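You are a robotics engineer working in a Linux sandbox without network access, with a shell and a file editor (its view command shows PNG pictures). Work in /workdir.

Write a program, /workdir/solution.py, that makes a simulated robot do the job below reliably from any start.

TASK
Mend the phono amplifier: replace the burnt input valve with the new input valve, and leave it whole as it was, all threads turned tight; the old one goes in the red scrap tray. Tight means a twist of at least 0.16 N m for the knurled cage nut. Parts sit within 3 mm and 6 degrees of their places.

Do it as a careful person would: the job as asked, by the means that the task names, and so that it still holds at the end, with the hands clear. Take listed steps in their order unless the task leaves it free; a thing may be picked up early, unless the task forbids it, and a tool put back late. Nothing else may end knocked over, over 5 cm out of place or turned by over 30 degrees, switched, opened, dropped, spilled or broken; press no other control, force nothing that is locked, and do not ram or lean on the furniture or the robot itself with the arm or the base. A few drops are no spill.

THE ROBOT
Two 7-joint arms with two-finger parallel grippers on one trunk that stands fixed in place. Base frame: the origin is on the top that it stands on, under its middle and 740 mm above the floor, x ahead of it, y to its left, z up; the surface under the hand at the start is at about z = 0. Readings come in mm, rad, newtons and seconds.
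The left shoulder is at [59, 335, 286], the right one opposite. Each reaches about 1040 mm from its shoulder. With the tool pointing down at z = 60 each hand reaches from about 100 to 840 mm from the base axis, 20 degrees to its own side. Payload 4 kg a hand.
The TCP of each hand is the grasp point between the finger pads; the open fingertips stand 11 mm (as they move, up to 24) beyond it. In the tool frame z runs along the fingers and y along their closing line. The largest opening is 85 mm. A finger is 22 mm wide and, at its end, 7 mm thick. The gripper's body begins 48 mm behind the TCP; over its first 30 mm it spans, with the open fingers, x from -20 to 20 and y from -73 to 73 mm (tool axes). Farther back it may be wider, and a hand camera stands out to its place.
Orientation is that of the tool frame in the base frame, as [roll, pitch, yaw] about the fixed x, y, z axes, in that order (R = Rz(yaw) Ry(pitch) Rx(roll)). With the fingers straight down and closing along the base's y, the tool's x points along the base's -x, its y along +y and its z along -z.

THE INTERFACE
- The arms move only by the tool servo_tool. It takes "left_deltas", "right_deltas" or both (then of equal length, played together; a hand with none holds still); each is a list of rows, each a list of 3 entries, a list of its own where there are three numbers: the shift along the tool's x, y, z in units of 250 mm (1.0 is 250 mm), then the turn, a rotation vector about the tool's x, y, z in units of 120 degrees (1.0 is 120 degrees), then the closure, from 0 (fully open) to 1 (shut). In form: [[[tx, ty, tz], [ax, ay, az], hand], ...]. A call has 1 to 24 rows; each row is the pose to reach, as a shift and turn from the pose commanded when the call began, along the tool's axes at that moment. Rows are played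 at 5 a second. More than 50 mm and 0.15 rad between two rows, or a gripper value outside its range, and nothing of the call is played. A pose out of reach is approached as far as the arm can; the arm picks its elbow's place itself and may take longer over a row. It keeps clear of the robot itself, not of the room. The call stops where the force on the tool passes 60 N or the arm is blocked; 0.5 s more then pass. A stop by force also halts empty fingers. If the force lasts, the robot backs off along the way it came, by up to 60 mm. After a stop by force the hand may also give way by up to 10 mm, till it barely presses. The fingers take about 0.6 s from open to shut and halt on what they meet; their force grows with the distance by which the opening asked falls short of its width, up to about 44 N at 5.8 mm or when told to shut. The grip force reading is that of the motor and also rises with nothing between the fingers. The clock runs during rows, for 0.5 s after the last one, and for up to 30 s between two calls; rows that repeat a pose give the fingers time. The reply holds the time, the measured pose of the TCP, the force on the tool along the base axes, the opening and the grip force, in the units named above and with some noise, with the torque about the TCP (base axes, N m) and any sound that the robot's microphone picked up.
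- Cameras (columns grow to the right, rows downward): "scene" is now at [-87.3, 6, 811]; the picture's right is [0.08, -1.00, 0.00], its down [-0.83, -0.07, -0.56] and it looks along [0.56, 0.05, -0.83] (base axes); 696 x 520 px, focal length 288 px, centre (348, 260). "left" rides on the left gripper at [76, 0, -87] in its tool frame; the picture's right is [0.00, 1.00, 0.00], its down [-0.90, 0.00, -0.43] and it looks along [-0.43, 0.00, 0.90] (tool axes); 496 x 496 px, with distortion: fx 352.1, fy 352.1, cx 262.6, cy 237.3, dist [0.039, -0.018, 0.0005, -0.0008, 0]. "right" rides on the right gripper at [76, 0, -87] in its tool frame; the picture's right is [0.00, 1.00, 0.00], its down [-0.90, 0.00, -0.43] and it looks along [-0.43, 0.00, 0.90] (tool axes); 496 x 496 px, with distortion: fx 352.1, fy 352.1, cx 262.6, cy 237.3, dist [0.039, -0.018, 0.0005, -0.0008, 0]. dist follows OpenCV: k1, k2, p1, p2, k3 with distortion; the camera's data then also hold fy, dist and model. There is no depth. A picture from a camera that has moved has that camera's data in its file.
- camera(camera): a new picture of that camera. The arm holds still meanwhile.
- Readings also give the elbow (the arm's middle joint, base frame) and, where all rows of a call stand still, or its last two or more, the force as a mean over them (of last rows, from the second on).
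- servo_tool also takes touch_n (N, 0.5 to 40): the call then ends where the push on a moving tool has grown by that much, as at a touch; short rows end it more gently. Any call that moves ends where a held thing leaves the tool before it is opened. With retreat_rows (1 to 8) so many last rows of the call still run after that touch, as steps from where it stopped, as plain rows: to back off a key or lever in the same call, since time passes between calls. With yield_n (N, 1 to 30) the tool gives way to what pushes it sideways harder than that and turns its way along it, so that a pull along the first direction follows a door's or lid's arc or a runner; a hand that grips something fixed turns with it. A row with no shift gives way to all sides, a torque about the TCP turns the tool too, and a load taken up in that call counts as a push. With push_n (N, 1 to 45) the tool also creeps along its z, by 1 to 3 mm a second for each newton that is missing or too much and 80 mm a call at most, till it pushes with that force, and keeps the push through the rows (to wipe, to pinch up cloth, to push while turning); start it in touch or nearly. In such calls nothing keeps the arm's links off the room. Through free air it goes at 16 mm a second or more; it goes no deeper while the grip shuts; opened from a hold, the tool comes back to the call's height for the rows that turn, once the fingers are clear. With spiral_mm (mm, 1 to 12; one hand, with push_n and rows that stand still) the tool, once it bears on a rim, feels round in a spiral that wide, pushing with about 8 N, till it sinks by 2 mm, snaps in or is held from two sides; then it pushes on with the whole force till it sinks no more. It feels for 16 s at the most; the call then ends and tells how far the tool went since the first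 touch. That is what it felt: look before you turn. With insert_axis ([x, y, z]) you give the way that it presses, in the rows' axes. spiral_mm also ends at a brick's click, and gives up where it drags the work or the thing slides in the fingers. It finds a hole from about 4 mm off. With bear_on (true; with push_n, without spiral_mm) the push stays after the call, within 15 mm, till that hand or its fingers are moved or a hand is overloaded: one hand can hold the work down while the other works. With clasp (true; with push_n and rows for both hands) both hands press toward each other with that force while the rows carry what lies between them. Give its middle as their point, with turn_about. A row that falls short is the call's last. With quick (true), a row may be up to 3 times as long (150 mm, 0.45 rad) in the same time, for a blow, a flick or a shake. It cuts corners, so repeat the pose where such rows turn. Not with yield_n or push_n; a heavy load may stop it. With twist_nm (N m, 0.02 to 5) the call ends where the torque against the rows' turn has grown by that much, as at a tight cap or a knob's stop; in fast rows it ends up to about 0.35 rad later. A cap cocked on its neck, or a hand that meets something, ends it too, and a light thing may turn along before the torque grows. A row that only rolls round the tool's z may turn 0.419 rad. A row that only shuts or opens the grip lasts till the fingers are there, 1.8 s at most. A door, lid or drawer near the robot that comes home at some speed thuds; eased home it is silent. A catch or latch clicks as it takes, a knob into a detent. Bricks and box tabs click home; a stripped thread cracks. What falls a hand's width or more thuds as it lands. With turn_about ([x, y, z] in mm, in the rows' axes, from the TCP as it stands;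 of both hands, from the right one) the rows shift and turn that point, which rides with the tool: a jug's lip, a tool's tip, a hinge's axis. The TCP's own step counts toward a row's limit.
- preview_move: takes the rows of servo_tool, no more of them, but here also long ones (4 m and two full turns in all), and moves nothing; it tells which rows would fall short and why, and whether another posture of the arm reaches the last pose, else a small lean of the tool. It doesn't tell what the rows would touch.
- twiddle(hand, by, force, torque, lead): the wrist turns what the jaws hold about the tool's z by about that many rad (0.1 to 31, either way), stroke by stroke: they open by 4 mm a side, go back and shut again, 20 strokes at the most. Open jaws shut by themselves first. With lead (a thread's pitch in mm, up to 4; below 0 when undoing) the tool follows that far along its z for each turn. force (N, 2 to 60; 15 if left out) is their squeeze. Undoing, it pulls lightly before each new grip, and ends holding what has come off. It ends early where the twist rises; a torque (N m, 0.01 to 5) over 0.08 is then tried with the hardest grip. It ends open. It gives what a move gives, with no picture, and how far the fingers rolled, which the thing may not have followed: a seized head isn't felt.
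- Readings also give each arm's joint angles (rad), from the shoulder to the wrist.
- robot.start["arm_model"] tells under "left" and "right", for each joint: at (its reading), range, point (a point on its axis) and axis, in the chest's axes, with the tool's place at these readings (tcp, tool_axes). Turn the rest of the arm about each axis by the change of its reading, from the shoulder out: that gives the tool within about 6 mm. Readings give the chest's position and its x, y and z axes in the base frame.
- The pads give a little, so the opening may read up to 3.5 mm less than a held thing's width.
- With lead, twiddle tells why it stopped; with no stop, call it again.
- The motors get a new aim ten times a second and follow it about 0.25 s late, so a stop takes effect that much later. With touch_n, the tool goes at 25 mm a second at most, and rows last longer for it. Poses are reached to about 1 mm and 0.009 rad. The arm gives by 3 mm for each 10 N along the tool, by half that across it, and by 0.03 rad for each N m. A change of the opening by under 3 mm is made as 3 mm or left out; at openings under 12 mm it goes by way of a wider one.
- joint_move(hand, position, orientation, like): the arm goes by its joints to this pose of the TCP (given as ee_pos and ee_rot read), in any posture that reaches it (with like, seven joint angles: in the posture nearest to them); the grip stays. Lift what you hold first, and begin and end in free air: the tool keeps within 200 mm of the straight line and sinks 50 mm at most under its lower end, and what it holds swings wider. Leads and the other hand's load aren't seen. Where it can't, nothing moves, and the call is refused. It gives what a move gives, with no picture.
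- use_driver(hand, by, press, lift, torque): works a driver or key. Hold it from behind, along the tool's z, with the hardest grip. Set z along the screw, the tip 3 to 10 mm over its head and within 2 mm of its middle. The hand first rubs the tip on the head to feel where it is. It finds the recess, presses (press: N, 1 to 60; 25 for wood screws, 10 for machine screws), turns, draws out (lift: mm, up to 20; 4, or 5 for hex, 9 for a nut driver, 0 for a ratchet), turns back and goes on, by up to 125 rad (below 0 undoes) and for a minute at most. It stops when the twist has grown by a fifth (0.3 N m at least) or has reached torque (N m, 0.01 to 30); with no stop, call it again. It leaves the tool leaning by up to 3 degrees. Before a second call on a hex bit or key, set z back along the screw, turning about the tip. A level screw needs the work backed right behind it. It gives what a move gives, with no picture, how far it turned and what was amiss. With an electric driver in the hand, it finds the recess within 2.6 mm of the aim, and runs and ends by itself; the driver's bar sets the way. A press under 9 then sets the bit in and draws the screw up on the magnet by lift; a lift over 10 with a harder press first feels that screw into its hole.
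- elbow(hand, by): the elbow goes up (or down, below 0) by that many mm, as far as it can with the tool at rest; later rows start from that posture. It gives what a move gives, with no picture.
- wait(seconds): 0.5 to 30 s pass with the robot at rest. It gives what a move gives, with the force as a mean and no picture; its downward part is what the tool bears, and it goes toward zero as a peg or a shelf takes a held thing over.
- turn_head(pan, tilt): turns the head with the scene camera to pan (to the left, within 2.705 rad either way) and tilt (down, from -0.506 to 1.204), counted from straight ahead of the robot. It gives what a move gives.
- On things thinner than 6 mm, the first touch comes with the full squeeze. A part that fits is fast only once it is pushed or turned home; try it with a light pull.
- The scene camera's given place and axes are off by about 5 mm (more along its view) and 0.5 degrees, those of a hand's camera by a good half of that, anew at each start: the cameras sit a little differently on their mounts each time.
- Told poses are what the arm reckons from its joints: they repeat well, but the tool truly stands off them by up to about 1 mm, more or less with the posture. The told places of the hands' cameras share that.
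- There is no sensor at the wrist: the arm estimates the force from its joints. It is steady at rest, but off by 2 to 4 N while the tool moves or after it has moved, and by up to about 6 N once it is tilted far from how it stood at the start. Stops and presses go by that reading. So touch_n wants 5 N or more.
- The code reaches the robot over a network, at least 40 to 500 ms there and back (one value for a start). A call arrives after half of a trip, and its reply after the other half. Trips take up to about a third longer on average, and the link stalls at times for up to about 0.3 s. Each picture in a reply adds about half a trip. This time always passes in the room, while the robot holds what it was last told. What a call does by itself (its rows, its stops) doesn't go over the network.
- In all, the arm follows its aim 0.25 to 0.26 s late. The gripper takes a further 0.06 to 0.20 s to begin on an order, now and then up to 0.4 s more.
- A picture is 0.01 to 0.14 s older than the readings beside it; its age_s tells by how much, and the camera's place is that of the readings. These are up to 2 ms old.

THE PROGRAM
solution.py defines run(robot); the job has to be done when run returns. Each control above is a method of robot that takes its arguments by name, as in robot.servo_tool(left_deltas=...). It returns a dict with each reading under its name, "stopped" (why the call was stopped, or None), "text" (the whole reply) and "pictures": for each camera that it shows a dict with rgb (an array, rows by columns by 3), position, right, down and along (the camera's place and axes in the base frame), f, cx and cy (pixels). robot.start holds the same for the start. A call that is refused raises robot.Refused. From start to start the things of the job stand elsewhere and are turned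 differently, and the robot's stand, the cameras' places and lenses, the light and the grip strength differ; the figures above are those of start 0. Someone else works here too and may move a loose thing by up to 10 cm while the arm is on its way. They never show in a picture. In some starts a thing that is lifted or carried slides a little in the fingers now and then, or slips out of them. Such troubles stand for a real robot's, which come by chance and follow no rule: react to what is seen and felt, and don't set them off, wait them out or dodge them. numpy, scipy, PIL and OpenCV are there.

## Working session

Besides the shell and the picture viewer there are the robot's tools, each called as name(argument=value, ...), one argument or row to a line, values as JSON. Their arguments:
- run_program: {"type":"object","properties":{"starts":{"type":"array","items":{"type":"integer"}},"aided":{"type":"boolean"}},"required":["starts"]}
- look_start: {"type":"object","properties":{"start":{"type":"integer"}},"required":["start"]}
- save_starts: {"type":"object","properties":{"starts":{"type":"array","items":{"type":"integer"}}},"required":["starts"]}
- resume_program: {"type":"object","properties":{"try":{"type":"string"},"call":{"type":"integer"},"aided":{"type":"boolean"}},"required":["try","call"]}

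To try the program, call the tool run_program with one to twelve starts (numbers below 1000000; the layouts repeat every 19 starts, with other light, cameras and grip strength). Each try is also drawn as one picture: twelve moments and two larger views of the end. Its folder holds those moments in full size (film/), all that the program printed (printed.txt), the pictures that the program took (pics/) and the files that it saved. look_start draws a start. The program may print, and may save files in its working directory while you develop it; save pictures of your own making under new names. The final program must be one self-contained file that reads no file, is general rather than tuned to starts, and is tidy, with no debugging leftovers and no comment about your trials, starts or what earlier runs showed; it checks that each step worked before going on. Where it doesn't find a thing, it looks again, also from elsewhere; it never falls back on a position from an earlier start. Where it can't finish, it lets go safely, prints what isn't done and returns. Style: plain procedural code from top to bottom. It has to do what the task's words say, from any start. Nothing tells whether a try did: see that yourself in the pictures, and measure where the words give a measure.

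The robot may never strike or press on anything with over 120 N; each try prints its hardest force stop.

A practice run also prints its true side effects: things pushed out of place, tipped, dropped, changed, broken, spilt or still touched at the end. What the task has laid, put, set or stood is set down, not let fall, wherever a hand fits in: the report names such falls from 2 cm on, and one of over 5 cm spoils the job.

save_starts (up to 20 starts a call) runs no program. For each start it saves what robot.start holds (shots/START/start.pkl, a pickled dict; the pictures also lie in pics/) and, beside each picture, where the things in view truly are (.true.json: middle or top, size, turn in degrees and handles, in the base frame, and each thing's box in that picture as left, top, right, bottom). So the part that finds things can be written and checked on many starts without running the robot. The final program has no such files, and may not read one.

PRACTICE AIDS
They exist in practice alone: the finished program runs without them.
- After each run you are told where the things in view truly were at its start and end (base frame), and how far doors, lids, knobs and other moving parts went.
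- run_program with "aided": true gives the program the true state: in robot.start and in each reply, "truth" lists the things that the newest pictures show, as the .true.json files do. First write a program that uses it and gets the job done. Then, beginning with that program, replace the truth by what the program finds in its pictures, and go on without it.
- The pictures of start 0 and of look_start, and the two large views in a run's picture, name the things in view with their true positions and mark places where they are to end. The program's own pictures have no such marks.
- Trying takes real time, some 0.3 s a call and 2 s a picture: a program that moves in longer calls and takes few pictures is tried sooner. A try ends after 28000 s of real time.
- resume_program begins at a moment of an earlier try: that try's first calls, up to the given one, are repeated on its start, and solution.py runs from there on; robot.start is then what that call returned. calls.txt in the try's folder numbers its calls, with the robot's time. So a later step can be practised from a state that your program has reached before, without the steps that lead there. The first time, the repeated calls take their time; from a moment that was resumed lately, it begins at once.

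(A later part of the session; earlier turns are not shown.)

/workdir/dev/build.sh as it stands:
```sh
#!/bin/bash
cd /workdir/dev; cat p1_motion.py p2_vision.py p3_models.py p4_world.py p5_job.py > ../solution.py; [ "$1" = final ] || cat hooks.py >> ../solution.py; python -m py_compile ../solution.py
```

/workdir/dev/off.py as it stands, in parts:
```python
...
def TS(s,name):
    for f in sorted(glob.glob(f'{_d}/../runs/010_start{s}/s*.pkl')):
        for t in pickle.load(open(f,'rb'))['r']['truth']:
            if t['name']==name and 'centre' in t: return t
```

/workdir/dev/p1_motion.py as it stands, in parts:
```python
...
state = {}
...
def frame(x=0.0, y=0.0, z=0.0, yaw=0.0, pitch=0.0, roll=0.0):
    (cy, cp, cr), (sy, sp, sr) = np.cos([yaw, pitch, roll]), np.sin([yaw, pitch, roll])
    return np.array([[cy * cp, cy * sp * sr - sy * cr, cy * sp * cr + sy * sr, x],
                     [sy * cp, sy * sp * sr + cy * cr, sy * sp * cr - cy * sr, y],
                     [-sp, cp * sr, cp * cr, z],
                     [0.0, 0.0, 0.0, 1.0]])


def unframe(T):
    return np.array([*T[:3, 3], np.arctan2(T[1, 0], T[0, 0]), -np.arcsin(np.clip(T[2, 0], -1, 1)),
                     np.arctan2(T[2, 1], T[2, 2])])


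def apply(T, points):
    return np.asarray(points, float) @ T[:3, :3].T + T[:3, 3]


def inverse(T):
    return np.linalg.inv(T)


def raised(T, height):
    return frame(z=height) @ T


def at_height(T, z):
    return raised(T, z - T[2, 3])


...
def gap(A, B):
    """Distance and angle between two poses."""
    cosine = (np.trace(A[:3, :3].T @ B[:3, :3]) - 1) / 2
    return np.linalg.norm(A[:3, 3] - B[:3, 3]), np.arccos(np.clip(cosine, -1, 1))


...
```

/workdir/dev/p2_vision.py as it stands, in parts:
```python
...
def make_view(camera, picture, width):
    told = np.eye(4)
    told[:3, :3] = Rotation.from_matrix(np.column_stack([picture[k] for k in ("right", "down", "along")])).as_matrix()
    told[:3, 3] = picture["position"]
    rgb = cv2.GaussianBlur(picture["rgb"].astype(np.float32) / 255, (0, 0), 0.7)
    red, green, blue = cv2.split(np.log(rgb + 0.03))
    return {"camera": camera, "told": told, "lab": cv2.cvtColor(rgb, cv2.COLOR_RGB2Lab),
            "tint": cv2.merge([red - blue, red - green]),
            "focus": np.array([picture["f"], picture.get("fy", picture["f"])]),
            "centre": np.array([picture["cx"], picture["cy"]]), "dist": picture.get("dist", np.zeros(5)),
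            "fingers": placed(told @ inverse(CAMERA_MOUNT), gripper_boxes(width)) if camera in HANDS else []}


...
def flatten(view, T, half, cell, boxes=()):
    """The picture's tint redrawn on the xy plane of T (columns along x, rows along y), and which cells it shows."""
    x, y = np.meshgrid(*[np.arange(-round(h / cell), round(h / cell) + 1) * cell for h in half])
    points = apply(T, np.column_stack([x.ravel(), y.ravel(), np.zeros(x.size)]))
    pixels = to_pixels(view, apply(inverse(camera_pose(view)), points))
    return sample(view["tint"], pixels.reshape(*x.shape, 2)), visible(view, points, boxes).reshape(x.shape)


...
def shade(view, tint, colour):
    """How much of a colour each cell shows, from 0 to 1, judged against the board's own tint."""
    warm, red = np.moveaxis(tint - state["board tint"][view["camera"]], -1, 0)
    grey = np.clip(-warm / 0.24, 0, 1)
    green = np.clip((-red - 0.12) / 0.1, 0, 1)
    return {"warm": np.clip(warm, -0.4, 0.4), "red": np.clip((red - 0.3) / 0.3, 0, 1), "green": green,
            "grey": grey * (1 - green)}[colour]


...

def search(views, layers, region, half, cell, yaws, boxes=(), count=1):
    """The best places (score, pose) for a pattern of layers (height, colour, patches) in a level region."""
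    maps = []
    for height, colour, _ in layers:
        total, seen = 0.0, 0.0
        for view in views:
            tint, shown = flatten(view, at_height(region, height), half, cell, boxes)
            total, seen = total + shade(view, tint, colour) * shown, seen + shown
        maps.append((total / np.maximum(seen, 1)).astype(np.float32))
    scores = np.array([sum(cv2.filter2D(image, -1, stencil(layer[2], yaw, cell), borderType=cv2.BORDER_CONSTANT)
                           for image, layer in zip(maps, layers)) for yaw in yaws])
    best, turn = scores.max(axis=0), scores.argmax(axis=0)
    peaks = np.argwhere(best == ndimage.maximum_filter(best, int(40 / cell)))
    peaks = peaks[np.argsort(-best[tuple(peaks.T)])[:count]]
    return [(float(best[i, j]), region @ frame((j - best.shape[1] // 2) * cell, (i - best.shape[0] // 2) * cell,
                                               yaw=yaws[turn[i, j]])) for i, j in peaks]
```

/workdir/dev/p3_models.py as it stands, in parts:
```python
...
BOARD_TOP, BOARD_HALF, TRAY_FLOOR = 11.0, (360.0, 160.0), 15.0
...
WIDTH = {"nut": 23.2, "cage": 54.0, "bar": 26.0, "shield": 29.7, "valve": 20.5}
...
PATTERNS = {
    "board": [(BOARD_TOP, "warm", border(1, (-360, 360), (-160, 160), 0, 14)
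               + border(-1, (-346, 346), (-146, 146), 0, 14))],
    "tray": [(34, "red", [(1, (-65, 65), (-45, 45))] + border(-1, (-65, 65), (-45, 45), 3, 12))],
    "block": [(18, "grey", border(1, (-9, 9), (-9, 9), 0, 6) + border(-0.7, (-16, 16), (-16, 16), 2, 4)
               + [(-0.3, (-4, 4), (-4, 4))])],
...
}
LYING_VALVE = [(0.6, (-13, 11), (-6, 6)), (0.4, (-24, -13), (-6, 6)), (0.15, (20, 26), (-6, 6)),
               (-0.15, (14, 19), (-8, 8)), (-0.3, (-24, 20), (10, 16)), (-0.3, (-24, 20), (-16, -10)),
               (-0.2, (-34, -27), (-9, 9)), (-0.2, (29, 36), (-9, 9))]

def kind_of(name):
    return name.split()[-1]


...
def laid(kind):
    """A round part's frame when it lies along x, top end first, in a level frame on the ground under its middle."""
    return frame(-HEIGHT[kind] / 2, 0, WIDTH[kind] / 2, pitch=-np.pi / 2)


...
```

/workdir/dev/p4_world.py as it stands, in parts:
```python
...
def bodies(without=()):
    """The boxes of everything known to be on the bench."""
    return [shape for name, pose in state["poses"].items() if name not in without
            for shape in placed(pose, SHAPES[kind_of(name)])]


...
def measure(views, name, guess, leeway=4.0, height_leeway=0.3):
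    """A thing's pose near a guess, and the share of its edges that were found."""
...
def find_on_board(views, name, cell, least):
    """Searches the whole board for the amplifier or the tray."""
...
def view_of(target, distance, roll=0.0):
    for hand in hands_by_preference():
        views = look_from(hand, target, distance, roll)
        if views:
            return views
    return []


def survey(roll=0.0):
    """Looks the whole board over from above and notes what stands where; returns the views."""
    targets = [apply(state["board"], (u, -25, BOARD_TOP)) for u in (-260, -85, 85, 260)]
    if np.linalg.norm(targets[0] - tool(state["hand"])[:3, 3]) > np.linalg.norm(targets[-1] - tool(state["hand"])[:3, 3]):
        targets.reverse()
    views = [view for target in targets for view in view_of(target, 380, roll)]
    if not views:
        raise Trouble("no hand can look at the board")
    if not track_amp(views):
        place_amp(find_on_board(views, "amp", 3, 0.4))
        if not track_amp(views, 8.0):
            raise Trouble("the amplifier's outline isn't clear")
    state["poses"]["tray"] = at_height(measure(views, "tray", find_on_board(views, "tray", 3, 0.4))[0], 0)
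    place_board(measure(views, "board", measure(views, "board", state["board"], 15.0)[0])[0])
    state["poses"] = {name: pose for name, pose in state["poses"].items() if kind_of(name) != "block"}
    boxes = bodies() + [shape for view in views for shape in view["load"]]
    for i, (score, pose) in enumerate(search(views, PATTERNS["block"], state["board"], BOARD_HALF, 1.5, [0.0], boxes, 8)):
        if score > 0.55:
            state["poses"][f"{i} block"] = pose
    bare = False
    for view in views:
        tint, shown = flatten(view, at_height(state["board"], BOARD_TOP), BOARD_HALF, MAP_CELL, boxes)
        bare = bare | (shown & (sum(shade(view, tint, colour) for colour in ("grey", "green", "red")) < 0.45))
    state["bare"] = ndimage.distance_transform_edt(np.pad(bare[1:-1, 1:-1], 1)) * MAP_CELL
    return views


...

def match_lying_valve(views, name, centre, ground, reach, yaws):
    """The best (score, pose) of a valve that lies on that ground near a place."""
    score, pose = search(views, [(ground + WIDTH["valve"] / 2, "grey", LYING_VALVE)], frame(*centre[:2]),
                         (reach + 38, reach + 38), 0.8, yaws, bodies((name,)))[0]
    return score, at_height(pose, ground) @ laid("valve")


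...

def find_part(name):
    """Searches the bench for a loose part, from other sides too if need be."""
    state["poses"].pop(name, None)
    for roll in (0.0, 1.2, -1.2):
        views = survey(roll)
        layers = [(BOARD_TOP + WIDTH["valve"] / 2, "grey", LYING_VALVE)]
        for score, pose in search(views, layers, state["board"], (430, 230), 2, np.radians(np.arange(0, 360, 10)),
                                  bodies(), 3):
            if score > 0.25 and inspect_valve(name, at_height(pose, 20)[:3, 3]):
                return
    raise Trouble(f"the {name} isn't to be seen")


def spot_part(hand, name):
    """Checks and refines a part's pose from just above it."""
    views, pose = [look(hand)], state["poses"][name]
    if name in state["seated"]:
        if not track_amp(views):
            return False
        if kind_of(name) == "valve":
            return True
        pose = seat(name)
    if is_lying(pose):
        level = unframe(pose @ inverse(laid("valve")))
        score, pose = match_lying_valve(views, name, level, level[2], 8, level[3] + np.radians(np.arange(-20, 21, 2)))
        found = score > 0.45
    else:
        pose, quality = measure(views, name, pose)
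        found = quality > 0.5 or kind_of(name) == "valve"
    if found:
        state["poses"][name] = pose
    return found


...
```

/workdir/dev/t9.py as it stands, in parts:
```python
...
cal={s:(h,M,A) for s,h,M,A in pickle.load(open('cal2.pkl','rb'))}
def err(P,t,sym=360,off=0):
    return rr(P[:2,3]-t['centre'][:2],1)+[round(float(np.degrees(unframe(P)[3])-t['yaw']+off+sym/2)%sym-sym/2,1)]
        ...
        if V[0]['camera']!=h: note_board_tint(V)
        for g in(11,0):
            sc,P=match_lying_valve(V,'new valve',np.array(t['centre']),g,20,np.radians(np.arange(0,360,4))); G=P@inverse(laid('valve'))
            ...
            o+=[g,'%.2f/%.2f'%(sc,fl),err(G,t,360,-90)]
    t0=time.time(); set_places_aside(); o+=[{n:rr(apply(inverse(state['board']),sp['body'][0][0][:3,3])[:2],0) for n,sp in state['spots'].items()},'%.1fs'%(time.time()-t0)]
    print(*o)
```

```bash
cd /workdir/dev; python - <<'E'
import re
def sub(f,a,b):
    s=open(f).read(); assert s.count(a)==1,(f,a,s.count(a)); open(f,'w').write(s.replace(a,b))
sub('p2_vision.py','cv2.merge([red - blue, red - green])','cv2.merge([red - blue, red - green, green])')
sub('p2_vision.py','warm, red = np.moveaxis','warm, red, _ = np.moveaxis')
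s=open('p3_models.py').read()
i=s.index('LYING_VALVE ='); j=s.index('def kind_of')
s=s[:i]+'''LYING_VALVE = mirrored([(1, (-11, 11), (-6, 6)), (-0.6, (-11, 11), (9, 14)), (-0.5, (12.5, 15), (-8, 8)),
                        (0.6, (16, 24), (-4, 4)), (-0.4, (15, 26), (10, 15)), (-0.1, (29, 35), (-8, 8))])


'''+s[j:]
open('p3_models.py','w').write(s)
sub('p2_vision.py','def search(views','''def mirrored(patches):
    """Shares each patch's weight among its mirror images in both axes."""
    return [(weight / 4, sorted(sx * np.array(x)), sorted(sy * np.array(y)))
            for weight, x, y in patches for sx in (-1, 1) for sy in (-1, 1)]


def search(views''')
s=open('p4_world.py').read()
i=s.index('def match_lying_valve'); j=s.index('def find_part')
s=s[:i]+'''def dome_lead(view, middle):
    """Above 0 if a lying valve's dome points along x: there the glass is busy, and the pins make stripes."""
    tint, _ = flatten(view, middle, (27, 7), 0.5)
    along, across = (np.clip(np.abs(cv2.Sobel(tint[..., 2], -1, dx, 1 - dx)) / 0.6, 0, 1) for dx in (1, 0))
    busy, striped = shade(view, tint, "grey") + along + across, across - along
    return (busy[:, ::-1] - busy)[:, 14:24].mean() + (striped - striped[:, ::-1])[:, :10].mean()


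def match_lying_valve(views, name, centre, reach):
    """The pose of a valve that lies near a place, on the board or beside it; None if there is none."""
    matches = []
    for ground in (BOARD_TOP, 0.0):
        layers, boxes = [(ground + WIDTH["valve"] / 2, "grey", LYING_VALVE)], bodies((name,))
        _, pose = search(views, layers, frame(*centre[:2]), (reach + 38, reach + 38), 1.0,
                         np.radians(np.arange(0, 180, 5)), boxes)[0]
        score, pose = search(views, layers, pose, (42, 24), 0.5, np.radians(np.arange(-6, 7, 1.5)), boxes)[0]
        off_board = (np.abs(apply(inverse(state["board"]), pose[:3, 3]))[:2] - BOARD_HALF).max()
        if (off_board > 4) == (ground == 0):
            matches.append((score, at_height(pose, ground)))
    if not matches:
        return None
    score, pose = max(matches, key=lambda match: match[0])
    lead = np.mean([dome_lead(view, raised(pose, WIDTH["valve"] / 2)) for view in views])
    return pose @ frame(yaw=np.pi * (lead < 0)) @ laid("valve") if score > 0.6 and abs(lead) > 0.3 else None


def inspect_valve(name, centre):
    """Looks closely, from two sides, at a place where a valve may lie; notes its pose if it does."""
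    views = view_of(centre, 210, -0.9) + view_of(centre, 210, 0.9)
    pose = match_lying_valve(views, name, centre, 20) if views else None
    if pose is not None:
        state["poses"][name] = pose
    return pose is not None


'''+s[j:]
open('p4_world.py','w').write(s)
sub('p4_world.py','''        level = unframe(pose @ inverse(laid("valve")))
        score, pose = match_lying_valve(views, name, level, level[2], 8, level[3] + np.radians(np.arange(-20, 21, 2)))
        found = score > 0.45
''','''        seen = match_lying_valve(views, name, unframe(pose @ inverse(laid("valve"))), 10)
        found = seen is not None and gap(seen, pose)[0] < 12 and gap(seen, pose)[1] < 0.3
        pose = seen
''')
sub('p4_world.py','''    state["poses"]["tray"] = at_height(measure(views, "tray", find_on_board(views, "tray", 3, 0.4))[0], 0)
''','''    score, tray = search(views, PATTERNS["tray"], state["board"], (420, 240), 3, np.radians(np.arange(0, 180, 3)))[0]
    if score > 0.7:
        state["poses"]["tray"] = at_height(measure(views, "tray", tray)[0], 0)
''')
s=open('t9.py').read()
i=s.index("        for g in(11,0):"); j=s.index("    t0=time.time()")
s=s[:i]+'''        t0=time.time();P=match_lying_valve(V,'new valve',np.array(t['centre']),20)
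        o+=[None if P is None else (err(P@inverse(laid('valve')),t,360,90 if t['tilt']==92 else -90),P[2,3]),'%.1fs'%(time.time()-t0),'cal',err(cal[s][2],TS(s,'valve cage'))]
'''+s[j:]
open('t9.py','w').write(s)
E
python t9.py
```

```text
1 amp [-5.8, 12.4, 0.5] 0.89 [0.3, 1.6, 0.5] tray [-0.5, -0.7, -0.5] board [-1.3, 0.3, -0.2] blocks [[-229.0, -105.0], [-169.0, -105.0], [170.0, -105.0], [230.0, -105.0]] 
    0.95@2 0.39@379 0.30@306 ([-1.0, 0.0, -3.5], np.float64(21.25)) 0.8s cal [-1.3, 0.8, -0.6] {'cage': [-200.0, 28.0], 'bar': [-100.0, 112.0], 'shield': [-120.0, -98.0]} 1.8s
2 amp [-3.2, -2.9, 1.0] 0.86 [1.0, -1.5, 1.0] tray [0.0, -0.1, -0.1] board [0.3, -0.6, -0.4] blocks [[-229.0, -105.0], [170.0, -105.0], [230.0, -105.0], [-171.0, -105.0]] 
    0.93@2 0.37@344 0.30@447 ([-1.0, -1.0, -3.0], np.float64(21.25)) 0.8s cal [0.5, -0.7, 0.3] {'cage': [40.0, 14.0], 'bar': [-20.0, -126.0], 'shield': [-280.0, -56.0]} 2.1s
3 amp [-9.0, 8.0, -2.0] 0.89 [2.0, 0.0, 1.0] tray [-0.3, -0.1, -0.0] board [0.2, -3.2, 0.2] blocks [[174.0, -105.0], [234.0, -105.0]] 
    0.98@2 0.83@278 0.30@266 ([0.3, 0.2, 1.5], np.float64(21.25)) 0.7s cal [0.4, -0.0, 0.1] {'cage': [180.0, 112.0], 'bar': [-20.0, -126.0], 'shield': [100.0, -98.0]} 0.9s
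4 amp [-10.1, 11.1, 0.0] 0.89 [0.5, 0.5, 0.0] tray [-0.2, 1.0, 0.4] board [-1.7, 1.8, 0.4] blocks [[-231.0, -105.0], [-171.0, -105.0], [228.0, -105.0], [168.0, -105.0]] 
    0.97@1 0.40@376 0.33@356 ([-1.0, 1.0, -2.0], np.float64(21.25)) 0.7s cal [-0.6, 0.3, -0.0] {'cage': [60.0, -28.0], 'bar': [-300.0, 14.0], 'shield': [-240.0, -42.0]} 1.7s
5 amp [-7.7, 11.8, -1.0] 0.88 [-0.6, -1.0, -1.0] tray [-1.9, 0.8, 0.5] board [-1.9, 1.0, 0.2] blocks [[171.0, -105.0], [230.0, -105.0], [-230.0, -105.0], [-170.0, -105.0]] 
    0.83@4 0.79@484 0.21@189 ([-2.8, 0.6, 3.0], np.float64(21.25)) 0.7s cal [-0.8, 1.2, 0.6] {'cage': [0.0, -14.0], 'bar': [60.0, 98.0], 'shield': [-80.0, 112.0]} 2.0s
6 amp [-15.5, 7.3, 0.0] 0.83 [1.4, -2.6, 0.0] tray [-0.6, -1.3, 0.6] board [-0.5, -0.7, 0.4] blocks [[-171.0, -105.0], [-230.0, -105.0], [229.0, -105.0], [170.0, -105.0]] 
    0.96@3 0.56@320 0.32@195 ([-2.5, -0.2, 4.0], np.float64(21.25)) 0.7s cal [-0.4, -1.3, -0.6] {'cage': [-220.0, 28.0], 'bar': [-20.0, 98.0], 'shield': [-180.0, -42.0]} 1.8s
8 amp [5.3, -2.1, -1.5] 0.86 [0.3, -1.5, -1.5] tray [-1.1, 0.4, -0.2] board [-0.3, -1.5, 0.4] blocks [[-168.0, -104.0], [231.0, -104.0], [-228.0, -104.0], [171.0, -104.0]] 
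    0.78@3 0.35@517 0.28@295 ([-1.3, -0.4, 0.0], np.float64(21.25)) 0.7s cal [-0.4, 0.5, 0.1] {'cage': [0.0, 0.0], 'bar': [60.0, 112.0], 'shield': [-100.0, -84.0]} 2.8s
9 amp [-22.4, -2.7, 0.5] 0.88 [1.5, -2.1, 0.5] tray [-0.1, -0.9, -0.8] board [0.3, -5.0, -0.7] blocks [[-166.0, -105.0], [174.0, -105.0], [234.0, -105.0]] 
    0.77@0 0.36@417 0.34@526 ([-2.0, -0.5, -3.0], np.float64(21.25)) 0.7s cal [-0.4, -1.3, -0.4] {'cage': [120.0, -14.0], 'bar': [60.0, 98.0], 'shield': [-180.0, 84.0]} 1.1s
10 amp [-18.9, 8.3, 1.5] 0.92 [-4.6, 1.6, 1.5] tray [0.6, 0.7, 0.2] board [1.3, -2.3, 0.2] blocks [[-226.0, -105.0], [174.0, -105.0], [234.0, -105.0]] 
    0.86@2 0.78@390 0.46@423 ([-3.2, -1.5, 0.5], np.float64(21.25)) 0.7s cal [-0.9, 0.7, 0.2] {'cage': [140.0, 28.0], 'bar': [40.0, -126.0], 'shield': [-100.0, 112.0]} 0.9s
13 amp [-5.5, -7.1, -1.0] 0.83 [2.9, -1.4, -1.0] tray [1.9, 1.0, 0.2] board [0.3, 0.3, -0.1] blocks [[-231.0, -105.0], [229.0, -105.0], [-171.0, -105.0], [170.0, -105.0]] 
    0.90@2 0.50@354 0.41@307 ([1.5, -0.5, 0.5], np.float64(21.25)) 0.7s cal [1.3, -0.1, -0.6] {'cage': [-260.0, 28.0], 'bar': [100.0, 0.0], 'shield': [-180.0, -42.0]} 1.8s
15 amp [-7.5, 1.8, -1.5] 0.83 [-1.8, 0.5, -1.5] tray [-0.7, 0.1, 0.3] board [0.5, -0.4, 0.5] blocks [[-169.0, -104.0], [-229.0, -102.0], [170.0, -104.0], [230.0, -104.0]] 
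    0.65@12 0.48@416 0.33@617 ([-3.0, 3.0, 1.0], np.float64(10.25)) 0.7s cal [-1.2, 0.6, -0.1] {'cage': [120.0, -14.0], 'bar': [80.0, 112.0], 'shield': [-200.0, 56.0]} 1.7s
16 amp [-17.2, 17.2, 1.5] 0.84 [-0.5, -1.5, -1.5] tray [-18.0, 10.6, 0.5] board [0.5, 1.4, 0.1] blocks [[-233.0, -105.0], [-172.0, -105.0], [168.0, -105.0]] 
    0.94@42 0.94@1 0.41@378 {'cage': [-40.0, 98.0], 'bar': [120.0, 42.0], 'shield': [-200.0, -42.0]} 1.8s
```

```bash
cd /workdir/dev; ./build.sh
```

```text
(no output)
```

run_program(
  starts=[1,2,4,13],
  aided=true,
)

```text
start 1: the program ran to its end; ended at 122 s after 54 calls; force stops 0; side effects: ph leaflet is still touched; picture: runs/012_start1/film.png
truly, at the start (base frame, mm): phono amplifier chassis middle [460.0, -13.0, 74.0], turned 52.0 degrees; valve retainer bar middle [478.0, -27.0, 119.0], turned 52.0 degrees; valve cage middle [478.0, -27.0, 93.0], turned 52.0 degrees; output valve middle [477.0, -27.0, 87.0], turned 52.0 degrees; output valve middle [508.0, 12.0, 87.0], turned 52.0 degrees; new input valve middle [305.0, -73.0, 21.0], turned -163.0 degrees; valve shield middle [447.0, -66.0, 85.0], turned 52.0 degrees; knurled cage nut middle [423.0, -96.0, 134.0], turned 52.0 degrees; knurled cage nut middle [532.0, 42.0, 134.0], turned 52.0 degrees; burnt input valve middle [447.0, -66.0, 81.0], turned 52.0 degrees; red scrap tray top [599.0, 173.0, 15.0], turned 44.0 degrees; phono amplifier leaflet middle [273.0, 266.0, 133.0], turned 51.0 degrees; beige work board middle [422.0, -18.0, 10.0], turned 44.0 degrees
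truly, at the end (base frame, mm): phono amplifier chassis middle [460.0, -13.0, 74.0], turned 52.0 degrees; valve cage middle [478.0, -27.0, 93.0], turned 52.0 degrees; output valve middle [477.0, -27.0, 87.0], turned 52.0 degrees; output valve middle [508.0, 12.0, 87.0], turned 52.0 degrees; new input valve middle [285.0, -306.0, 21.0], turned -46.0 degrees; valve shield middle [447.0, -66.0, 85.0], turned 52.0 degrees; knurled cage nut middle [423.0, -96.0, 134.0], turned 52.0 degrees; knurled cage nut middle [532.0, 42.0, 134.0], turned 52.0 degrees; red scrap tray top [599.0, 173.0, 15.0], turned 44.0 degrees; beige work board middle [422.0, -18.0, 10.0], turned 44.0 degrees; band t-shirt middle [-110.0, -183.0, 39.0], its own corners (two of the hem, then the upper outer ends) [[-173.0, -157.0, 1.0], [-104.0, -160.0, 1.0], [-51.0, -265.0, 1.0], [-125.0, -226.0, 1.0]], the middle of its top edge [-111.0, -210.0, 73.0], 15% lying open
truly, parts that move: postal scale on button slides from 0 (shut) to 3 (open) mm: -0 at the start, -0 to -0 on the way, -0 at the end
EXC Trouble('the fingers met something on the way to the new valve')

start 2: the program ran to its end; ended at 145 s after 56 calls; force stops 0; side effects: ph leaflet is still touched; picture: runs/012_start2/film.png
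truly, at the start (base frame, mm): phono amplifier chassis middle [301.0, -133.0, 74.0], turned 8.0 degrees; valve retainer bar middle [304.0, -155.0, 119.0], turned 8.0 degrees; valve cage middle [304.0, -155.0, 93.0], turned 8.0 degrees; output valve middle [304.0, -155.0, 87.0], turned 8.0 degrees; output valve middle [354.0, -148.0, 87.0], turned 8.0 degrees; new input valve middle [501.0, -75.0, 21.0], turned 173.0 degrees; valve shield middle [255.0, -162.0, 85.0], turned 8.0 degrees; knurled cage nut middle [217.0, -168.0, 134.0], turned 8.0 degrees; knurled cage nut middle [391.0, -142.0, 134.0], turned 8.0 degrees; burnt input valve middle [255.0, -162.0, 81.0], turned 8.0 degrees; red scrap tray top [611.0, 173.0, 15.0], turned 46.0 degrees; beige work board middle [440.0, -23.0, 10.0], turned 46.0 degrees; scrap tray middle [611.0, 173.0, 25.0], turned 46.0 degrees; phono amplifier leaflet middle [200.0, 203.0, 133.0], turned 48.0 degrees
truly, at the end (base frame, mm): phono amplifier chassis middle [301.0, -133.0, 74.0], turned 8.0 degrees; valve retainer bar middle [304.0, -155.0, 119.0], turned 8.0 degrees; valve cage middle [304.0, -155.0, 93.0], turned 8.0 degrees; output valve middle [354.0, -148.0, 87.0], turned 8.0 degrees; new input valve middle [475.0, -167.0, 21.0], turned -44.0 degrees; knurled cage nut middle [217.0, -168.0, 134.0], turned 8.0 degrees; knurled cage nut middle [391.0, -142.0, 134.0], turned 8.0 degrees; red scrap tray top [611.0, 173.0, 15.0], turned 46.0 degrees; beige work board middle [440.0, -23.0, 10.0], turned 46.0 degrees; scrap tray middle [611.0, 173.0, 25.0], turned 46.0 degrees; phono amplifier leaflet middle [199.0, 202.0, 133.0], turned 48.0 degrees
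EXC Trouble('the fingers met something on the way to the new valve')

start 4: the program ran to its end; ended at 128 s after 53 calls; force stops 0; side effects: ph leaflet is still touched; picture: runs/012_start4/film.png
truly, at the start (base frame, mm): phono amplifier chassis middle [458.0, -110.0, 74.0], turned 165.0 degrees; valve retainer bar middle [464.0, -89.0, 119.0], turned 165.0 degrees; valve cage middle [464.0, -89.0, 93.0], turned 165.0 degrees; output valve middle [464.0, -89.0, 87.0], turned 165.0 degrees; output valve middle [416.0, -77.0, 87.0], turned 165.0 degrees; new input valve middle [544.0, 15.0, 21.0], turned 42.0 degrees; valve shield middle [512.0, -102.0, 85.0], turned 165.0 degrees; knurled cage nut middle [549.0, -111.0, 134.0], turned 165.0 degrees; knurled cage nut middle [379.0, -67.0, 134.0], turned 165.0 degrees; red scrap tray top [220.0, 158.0, 15.0], turned 134.0 degrees; beige work board middle [413.0, -17.0, 10.0], turned 134.0 degrees; scrap tray middle [220.0, 158.0, 25.0], turned 134.0 degrees; phono amplifier leaflet middle [185.0, -208.0, 133.0], turned 130.0 degrees
truly, at the end (base frame, mm): phono amplifier chassis middle [458.0, -110.0, 74.0], turned 165.0 degrees; valve retainer bar middle [464.0, -89.0, 119.0], turned 165.0 degrees; valve cage middle [464.0, -89.0, 93.0], turned 165.0 degrees; output valve middle [464.0, -89.0, 87.0], turned 165.0 degrees; output valve middle [416.0, -77.0, 87.0], turned 165.0 degrees; new input valve middle [641.0, -34.0, 21.0], turned -122.0 degrees; valve shield middle [512.0, -102.0, 85.0], turned 165.0 degrees; knurled cage nut middle [549.0, -111.0, 134.0], turned 165.0 degrees; knurled cage nut middle [379.0, -67.0, 134.0], turned 165.0 degrees; burnt input valve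 middle [512.0, -102.0, 81.0], turned 165.0 degrees; red scrap tray top [220.0, 158.0, 15.0], turned 134.0 degrees; beige work board middle [413.0, -17.0, 10.0], turned 134.0 degrees; scrap tray middle [220.0, 158.0, 25.0], turned 134.0 degrees; phono amplifier leaflet middle [184.0, -211.0, 133.0], turned 130.0 degrees
EXC Trouble("the right hand didn't get where it was sent (None)")

start 13: the program ran to its end; ended at 472 s after 170 calls; force stops 0; side effects: none; picture: runs/012_start13/film.png
truly, at the start (base frame, mm): phono amplifier chassis middle [381.0, -66.0, 74.0], turned 112.0 degrees; valve retainer bar middle [401.0, -58.0, 119.0], turned 112.0 degrees; valve cage middle [401.0, -58.0, 93.0], turned 112.0 degrees; output valve middle [401.0, -58.0, 87.0], turned 112.0 degrees; output valve middle [383.0, -11.0, 87.0], turned 112.0 degrees; new input valve middle [236.0, 103.0, 21.0], turned -4.0 degrees; valve shield middle [420.0, -104.0, 85.0], turned 112.0 degrees; knurled cage nut middle [434.0, -139.0, 134.0], turned 112.0 degrees; knurled cage nut middle [369.0, 24.0, 134.0], turned 112.0 degrees; red scrap tray top [166.0, 180.0, 15.0], turned 135.0 degrees; phono amplifier leaflet middle [183.0, -216.0, 133.0], turned 137.0 degrees; beige work board middle [361.0, 7.0, 10.0], turned 135.0 degrees
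truly, at the end (base frame, mm): phono amplifier chassis middle [381.0, -66.0, 74.0], turned 112.0 degrees; valve retainer bar middle [289.0, 77.0, 17.0], turned 45.0 degrees; valve cage middle [534.0, -187.0, 46.0], turned 15.0 degrees; output valve middle [401.0, -58.0, 87.0], turned 112.0 degrees; output valve middle [383.0, -12.0, 87.0], turned 112.0 degrees; new input valve middle [456.0, 64.0, 21.0], turned 58.0 degrees; valve shield middle [518.0, -91.0, 43.0], turned 135.0 degrees; knurled cage nut middle [479.0, -269.0, 17.0], turned 82.0 degrees; knurled cage nut middle [368.0, 100.0, 17.0], turned 112.0 degrees; burnt input valve middle [170.0, 191.0, 25.0], turned -132.0 degrees; red scrap tray top [166.0, 180.0, 15.0], turned 135.0 degrees; beige work board middle [361.0, 7.0, 10.0], turned 135.0 degrees; scrap tray middle [166.0, 180.0, 25.0], turned 135.0 degrees; phono amplifier leaflet middle [183.0, -216.0, 133.0], turned 137.0 degrees
EXC Trouble("the fingers didn't close on the new valve")
```

```bash
cd /workdir; cut -c1-260 runs/012_start1/log.txt | tail -75
```

```text
= choose_spot cage left left [257.3, -136.6, 80.0][178.9, -0.0, 0.0] 
= choose_grip bar (left,[0.0, 0.0, 13.0][0.0, -0.0, 0.0]^) 
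= choose_spot bar left left [271.0, -6.8, 23.6][43.9, -0.0, 0.0] 
= choose_grip shield (left,[0.0, 0.0, 3.0][0.0, -0.0, 0.0]^) 
= choose_spot shield left left [426.5, -168.1, 75.0][73.9, -0.0, 0.0] cpu1.0
> stand_up new valve
 = choose_grip new valve None 
 = choose_grip new valve (left,[18.1, 0.0, -21.5][0.0, 72.8, 0.0]^) 
 > grasp new valve left [18.1, 0.0, -21.5][0.0, 72.8, 0.0]^
  #37 t89 servo l 15  [308.7, -92.3, 91.5][103.5, -17.6, 0.0] F [-1.3, -0.8, -2.0] Tz -0.03 w 36.3 g 0.1 q [-0.5, 0.4, -0.0] 
  > spot_part left new valve
   #38 camera left
   = search ((1.00,[303.6, -68.0, 0.0][105.0, -0.0, 0.0])) 
   = search ((1.01,[303.6, -68.0, 0.0][103.5, -0.0, 0.0])) 
   = search ((0.95,[301.6, -57.0, 0.0][105.0, -0.0, 0.0])) 
   = search ((0.96,[301.5, -56.5, 0.0][103.5, -0.0, 0.0])) 
  < spot_part True
  #39 t93 servo l 4 {'touch_n': 9} [305.1, -73.5, 39.8][103.5, -17.2, -0.2] F [-0.7, -1.3, -1.9] Tz -0.1 w 36.3 g 0.1 q [-0.5, 0.5, -0.1] 
  #40 camera left
  #41 t94 servo l 1  [305.2, -73.9, 39.9][103.5, -17.2, -0.2] F [-0.9, -1.4, -1.9] Tz -0.09 w 20.7 g 35.5 q [-0.5, 0.5, -0.1] 
 < grasp [18.5, 0.1, -20.6][0.2, 72.8, 0.0]^
 > lift new valve left [18.5, 0.1, -20.6][0.2, 72.8, 0.0]^ 5
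  #42 t96 servo l 6  [305.5, -73.8, 64.9][103.6, -17.2, -0.2] F [-0.4, -1.4, -2.7] Tz -0.11 w 20.7 g 35.5 q [-0.5, 0.5, -0.1] 
  > check_load left
   #43 camera left
    in hand [-25.1, 0.0, -11.5][-0.6, -72.8, 0.5]
 = choose_spot new valve left left [301.2, -288.8, 21.2][-136.1, -90.0, 0.0] 
 > set_down [301.2, -288.8, 21.2][-136.1, -90.0, 0.0]
  #44 t102 servo l 21  [287.1, -303.7, 65.6][-136.1, -17.4, 0.0] F [-0.4, -0.5, -2.3] Tz 0.0 w 20.7 g 36.1 q [-0.2, -0.2, -1.8] 
  > check_load left
   #45 camera left
    in hand [-25.1, 0.0, -11.5][-0.6, -72.8, 0.5]
  > descend left [286.4, -303.1, 39.7][-136.0, -17.2, -0.2]^ 6
   #46 t106 servo l 11 {'touch_n': 6} [286.5, -303.8, 39.5][-136.0, -17.0, -0.4] F [-1.6, 0.6, -2.1] Tz 0.14 w 20.7 g 35.9 q [-0.2, -0.2, -1.8] ["stopped in row 10 (left hand): the force on the tool changed by as much as was asked; the commanded pose now lies 
  < descend -0.21
  #47 t106 servo l 1  [286.1, -304.0, 40.2][-136.0, -17.0, -0.5] F [-1.8, 0.8, -2.7] Tz 0.12 w 20.7 g 35.6 q [-0.2, -0.2, -1.8] 
  > release left [301.2, -288.8, 21.2][-136.1, -90.0, 0.0]
   #48 t107 servo l 1  [286.2, -304.1, 40.3][-136.0, -17.0, -0.4] F [-1.7, 0.8, -2.7] Tz 0.11 w 36.3 g 0.0 q [-0.2, -0.2, -1.8] 
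   #49 t109 servo l 4  [298.3, -292.0, 93.2][-136.0, -17.0, -0.4] F [1.2, 0.1, -1.6] Tz -0.14 w 36.3 g 0.0 q [-0.1, -0.2, -1.8] 
 = choose_grip new valve (left,[16.7, 0.0, -15.3][180.0, -45.3, 0.0]^) 
 > grasp new valve left [16.7, 0.0, -15.3][180.0, -45.3, 0.0]^
  #50 t114 servo l 24  [312.7, -279.0, 81.7][92.8, 28.0, -0.5] F [-1.6, -0.1, -2.6] Tz 0.12 w 36.3 g 0.1 q [-0.5, 0.6, -0.0] 
  #51 t117 servo l 9  [320.7, -271.8, 80.0][44.2, 44.8, -0.1] F [-1.1, 0.0, -1.4] Tz 0.13 w 36.3 g 0.0 q [-1.3, 0.6, 1.2] ['the left upper arm leant on something, up to 42 N', 'hardest press of base, trunk or arm so far: 41 N']
  #52 t118 servo l 1  [317.9, -272.1, 77.5][44.0, 44.8, -0.2] F [-1.1, -0.5, -1.3] Tz 0.04 w 36.3 g 0.1 q [-1.3, 0.6, 1.2] ['the left upper arm leant on something, up to 39 N', 'hardest press of base, trunk or arm so far: 41 N']
  > spot_part left new valve
   #53 camera left
   = search ((1.08,[284.5, -304.8, 0.0][45.0, -0.0, 0.0])) 
   = search ((1.08,[284.5, -304.8, 0.0][45.0, -0.0, 0.0])) 
   = search ((1.05,[282.5, -307.8, 0.0][45.0, -0.0, 0.0])) 
   = search ((1.06,[282.1, -307.5, 0.0][43.5, -0.0, 0.0])) 
  < spot_part True
  #54 t122 servo l 4 {'touch_n': 9} [301.5, -290.3, 67.8][43.6, 43.8, -1.5] F [-0.9, -1.2, -2.8] Tz -0.07 w 36.3 g 0.0 q [-1.3, 0.6, 1.1] ['the left upper arm leant on something, up to 62 N', 'hardest press of base, trunk or arm so far: 62 N', 'stops so far: 1
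  !! Trouble the fingers met something on the way to the new valve
 !! Trouble the fingers met something on the way to the new valve
Traceback (most recent call last):
  File "solution.py", line 1261, in run
    try: _run(robot)
         ~~~~^^^^^^^
  File "solution.py", line 1204, in run
    stand_up("new valve")
    ~~~~~~~~^^^^^^^^^^^^^
  File "solution.py", line 1246, in g
    try: r=f(*a,**k)
           ~^^^^^^^^
  File "solution.py", line 1056, in stand_up
    lift(name, choice[0], grasp(name, *choice), 5)
                          ~~~~~^^^^^^^^^^^^^^^
  File "solution.py", line 1246, in g
    try: r=f(*a,**k)
           ~^^^^^^^^
  File "solution.py", line 991, in grasp
    raise Trouble(f"the fingers met something on the way to the {name}")
<run_path>.Trouble: the fingers met something on the way to the new valve

mounts {'left': '[3.2, -0.3, -8.8][0.1, -0.3, -0.2]', 'right': '[0.4, -0.0, -1.7][-0.7, 0.4, -0.1]', 'scene': '[0.0, 0.0, 0.0][0.0, -0.0, 0.0]'}
```

View /workdir/runs/012_start1/film.png

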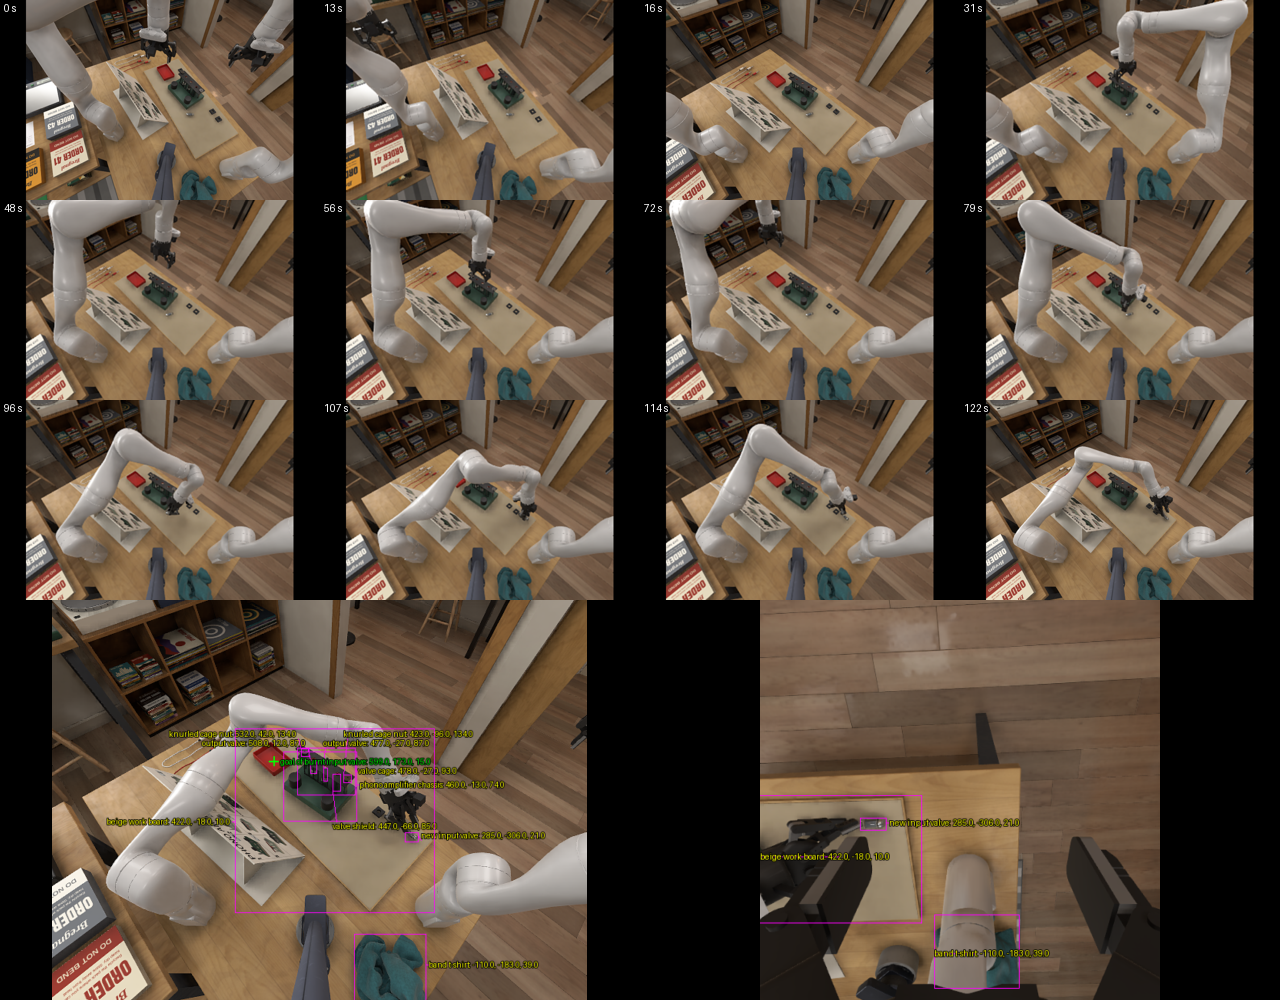

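```bash
cd /workdir; for s in 2 4; do grep -v '^ *= \|^  *File\|^    ' runs/012_start$s/log.txt | cut -c1-330 | tail -14; grep -n leant runs/012_start$s/log.txt | cut -c1-250 | head -5; done; grep -n "leant" runs/012_start13/log.txt | head -3; grep -n "stand_up" runs/012_start13/log.txt
```

```text
 > grasp new valve left [16.7, 0.0, -15.3][180.0, -45.3, 0.0]^
  #52 t136 servo l 24  [498.0, -143.8, 113.6][98.1, 31.8, 0.4] F [0.1, 0.3, -0.2] Tz -0.29 w 36.3 g 0.1 q [-0.8, 0.5, 0.4] 
  #53 t140 servo l 11  [510.7, -132.9, 82.4][44.9, 44.3, -0.8] F [0.3, 1.9, 0.3] Tz -0.15 w 36.3 g 0.0 q [-1.3, 0.5, 1.6] ['the left upper arm leant on something, up to 52 N', 'hardest press of base, trunk or arm so far: 52 N']
  #54 t141 servo l 1  [508.3, -133.7, 77.9][46.1, 44.9, 0.2] F [0.7, 2.8, 1.4] Tz -0.16 w 36.3 g 0.1 q [-1.3, 0.5, 1.6] ['the left upper arm leant on something, up to 59 N', 'hardest press of base, trunk or arm so far: 59 N']
  > spot_part left new valve
   #55 camera left
  < spot_part True
  #56 t144 servo l 4 {'touch_n': 9} [501.6, -140.2, 87.5][45.5, 43.7, -1.1] F [0.4, 2.1, -0.8] Tz -0.19 w 36.3 g 0.0 q [-1.2, 0.5, 1.5] ['the left upper arm leant on something, up to 63 N', 'hardest press of base, trunk or arm so far: 62 N', 'stops so far: 1', 'stopped in row 2 (left hand): the arm was blocked (upper arm on some
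  !! Trouble the fingers met something on the way to the new valve
 !! Trouble the fingers met something on the way to the new valve
Traceback (most recent call last):
<run_path>.Trouble: the fingers met something on the way to the new valve

mounts {'left': '[-2.3, -1.0, -2.1][0.2, -0.2, -0.1]', 'right': '[-0.5, -0.6, 1.5][-0.2, 0.0, -0.1]', 'scene': '[0.0, 0.0, 0.0][0.0, -0.0, 0.0]'}
125:  #53 t140 servo l 11  [510.7, -132.9, 82.4][44.9, 44.3, -0.8] F [0.3, 1.9, 0.3] Tz -0.15 w 36.3 g 0.0 q [-1.3, 0.5, 1.6] ['the left upper arm leant on something, up to 52 N', 'hardest press of base, trunk or arm so far: 52 N']
126:  #54 t141 servo l 1  [508.3, -133.7, 77.9][46.1, 44.9, 0.2] F [0.7, 2.8, 1.4] Tz -0.16 w 36.3 g 0.1 q [-1.3, 0.5, 1.6] ['the left upper arm leant on something, up to 59 N', 'hardest press of base, trunk or arm so far: 59 N']
134:  #56 t144 servo l 4 {'touch_n': 9} [501.6, -140.2, 87.5][45.5, 43.7, -1.1] F [0.4, 2.1, -0.8] Tz -0.19 w 36.3 g 0.0 q [-1.2, 0.5, 1.5] ['the left upper arm leant on something, up to 63 N', 'hardest press of base, trunk or arm so far: 62 N', 'sto
   #50 t120 servo r 1  [600.1, -1.3, 48.3][-44.7, -45.4, -0.2] F [1.7, -2.0, 2.0] Tz 0.1 w 36.4 g 0.1 q [-0.2, 1.0, 0.9] 
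   #51 t121 servo r 4  [571.7, 26.6, 86.5][-44.6, -45.4, -0.2] F [0.0, -2.2, -0.5] Tz 0.11 w 36.4 g 0.0 q [-0.2, 1.0, 0.9] 
> remove first nut
 > unscrew first nut
  > grasp first nut right [0.0, 0.0, 14.0][-69.7, -0.0, 0.0]^
   #52 t127 servo r 24  [565.8, -10.9, 119.1][-102.6, -33.0, 0.2] F [0.2, -3.2, 0.1] Tz -0.13 w 39.6 g 0.2 q [0.4, -0.0, 0.8] ['right hand out of reach, approached as far as the arm can: row 15 (row 15: joint 6 at its end (1 is at the shoulder); short by 2.0 mm and 0.052 rad)', 'the right upper arm leant on something, up to 28 N
   #53 t128 servo r 24  [563.1, -15.3, 122.8][-108.7, -31.6, 0.4] F [-0.2, 0.1, 0.5] Tz 0.01 w 39.6 g 0.0 q [0.4, -0.0, 0.7] ['right hand out of reach, approached as far as the arm can: row 2 (row 2: joint 6 at its end (1 is at the shoulder); short by 4.0 mm and 0.105 rad)', 'the right upper arm leant on something, up to 14 N']
   !! Trouble the right hand didn't get where it was sent (None)
  !! Trouble the right hand didn't get where it was sent (None)
 !! Trouble the right hand didn't get where it was sent (None)
Traceback (most recent call last):
<run_path>.Trouble: the right hand didn't get where it was sent (None)

mounts {'left': '[-2.0, 1.5, -3.2][-1.6, 0.7, -0.1]', 'right': '[-2.6, 2.9, -5.7][0.0, 0.2, 0.1]', 'scene': '[0.0, 0.0, 0.0][0.0, -0.0, 0.0]'}
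124:   #52 t127 servo r 24  [565.8, -10.9, 119.1][-102.6, -33.0, 0.2] F [0.2, -3.2, 0.1] Tz -0.13 w 39.6 g 0.2 q [0.4, -0.0, 0.8] ['right hand out of reach, approached as far as the arm can: row 15 (row 15: joint 6 at its end (1 is at the shoulder); 
125:   #53 t128 servo r 24  [563.1, -15.3, 122.8][-108.7, -31.6, 0.4] F [-0.2, 0.1, 0.5] Tz 0.01 w 39.6 g 0.0 q [0.4, -0.0, 0.7] ['right hand out of reach, approached as far as the arm can: row 2 (row 2: joint 6 at its end (1 is at the shoulder); sho
87:> stand_up new valve
```

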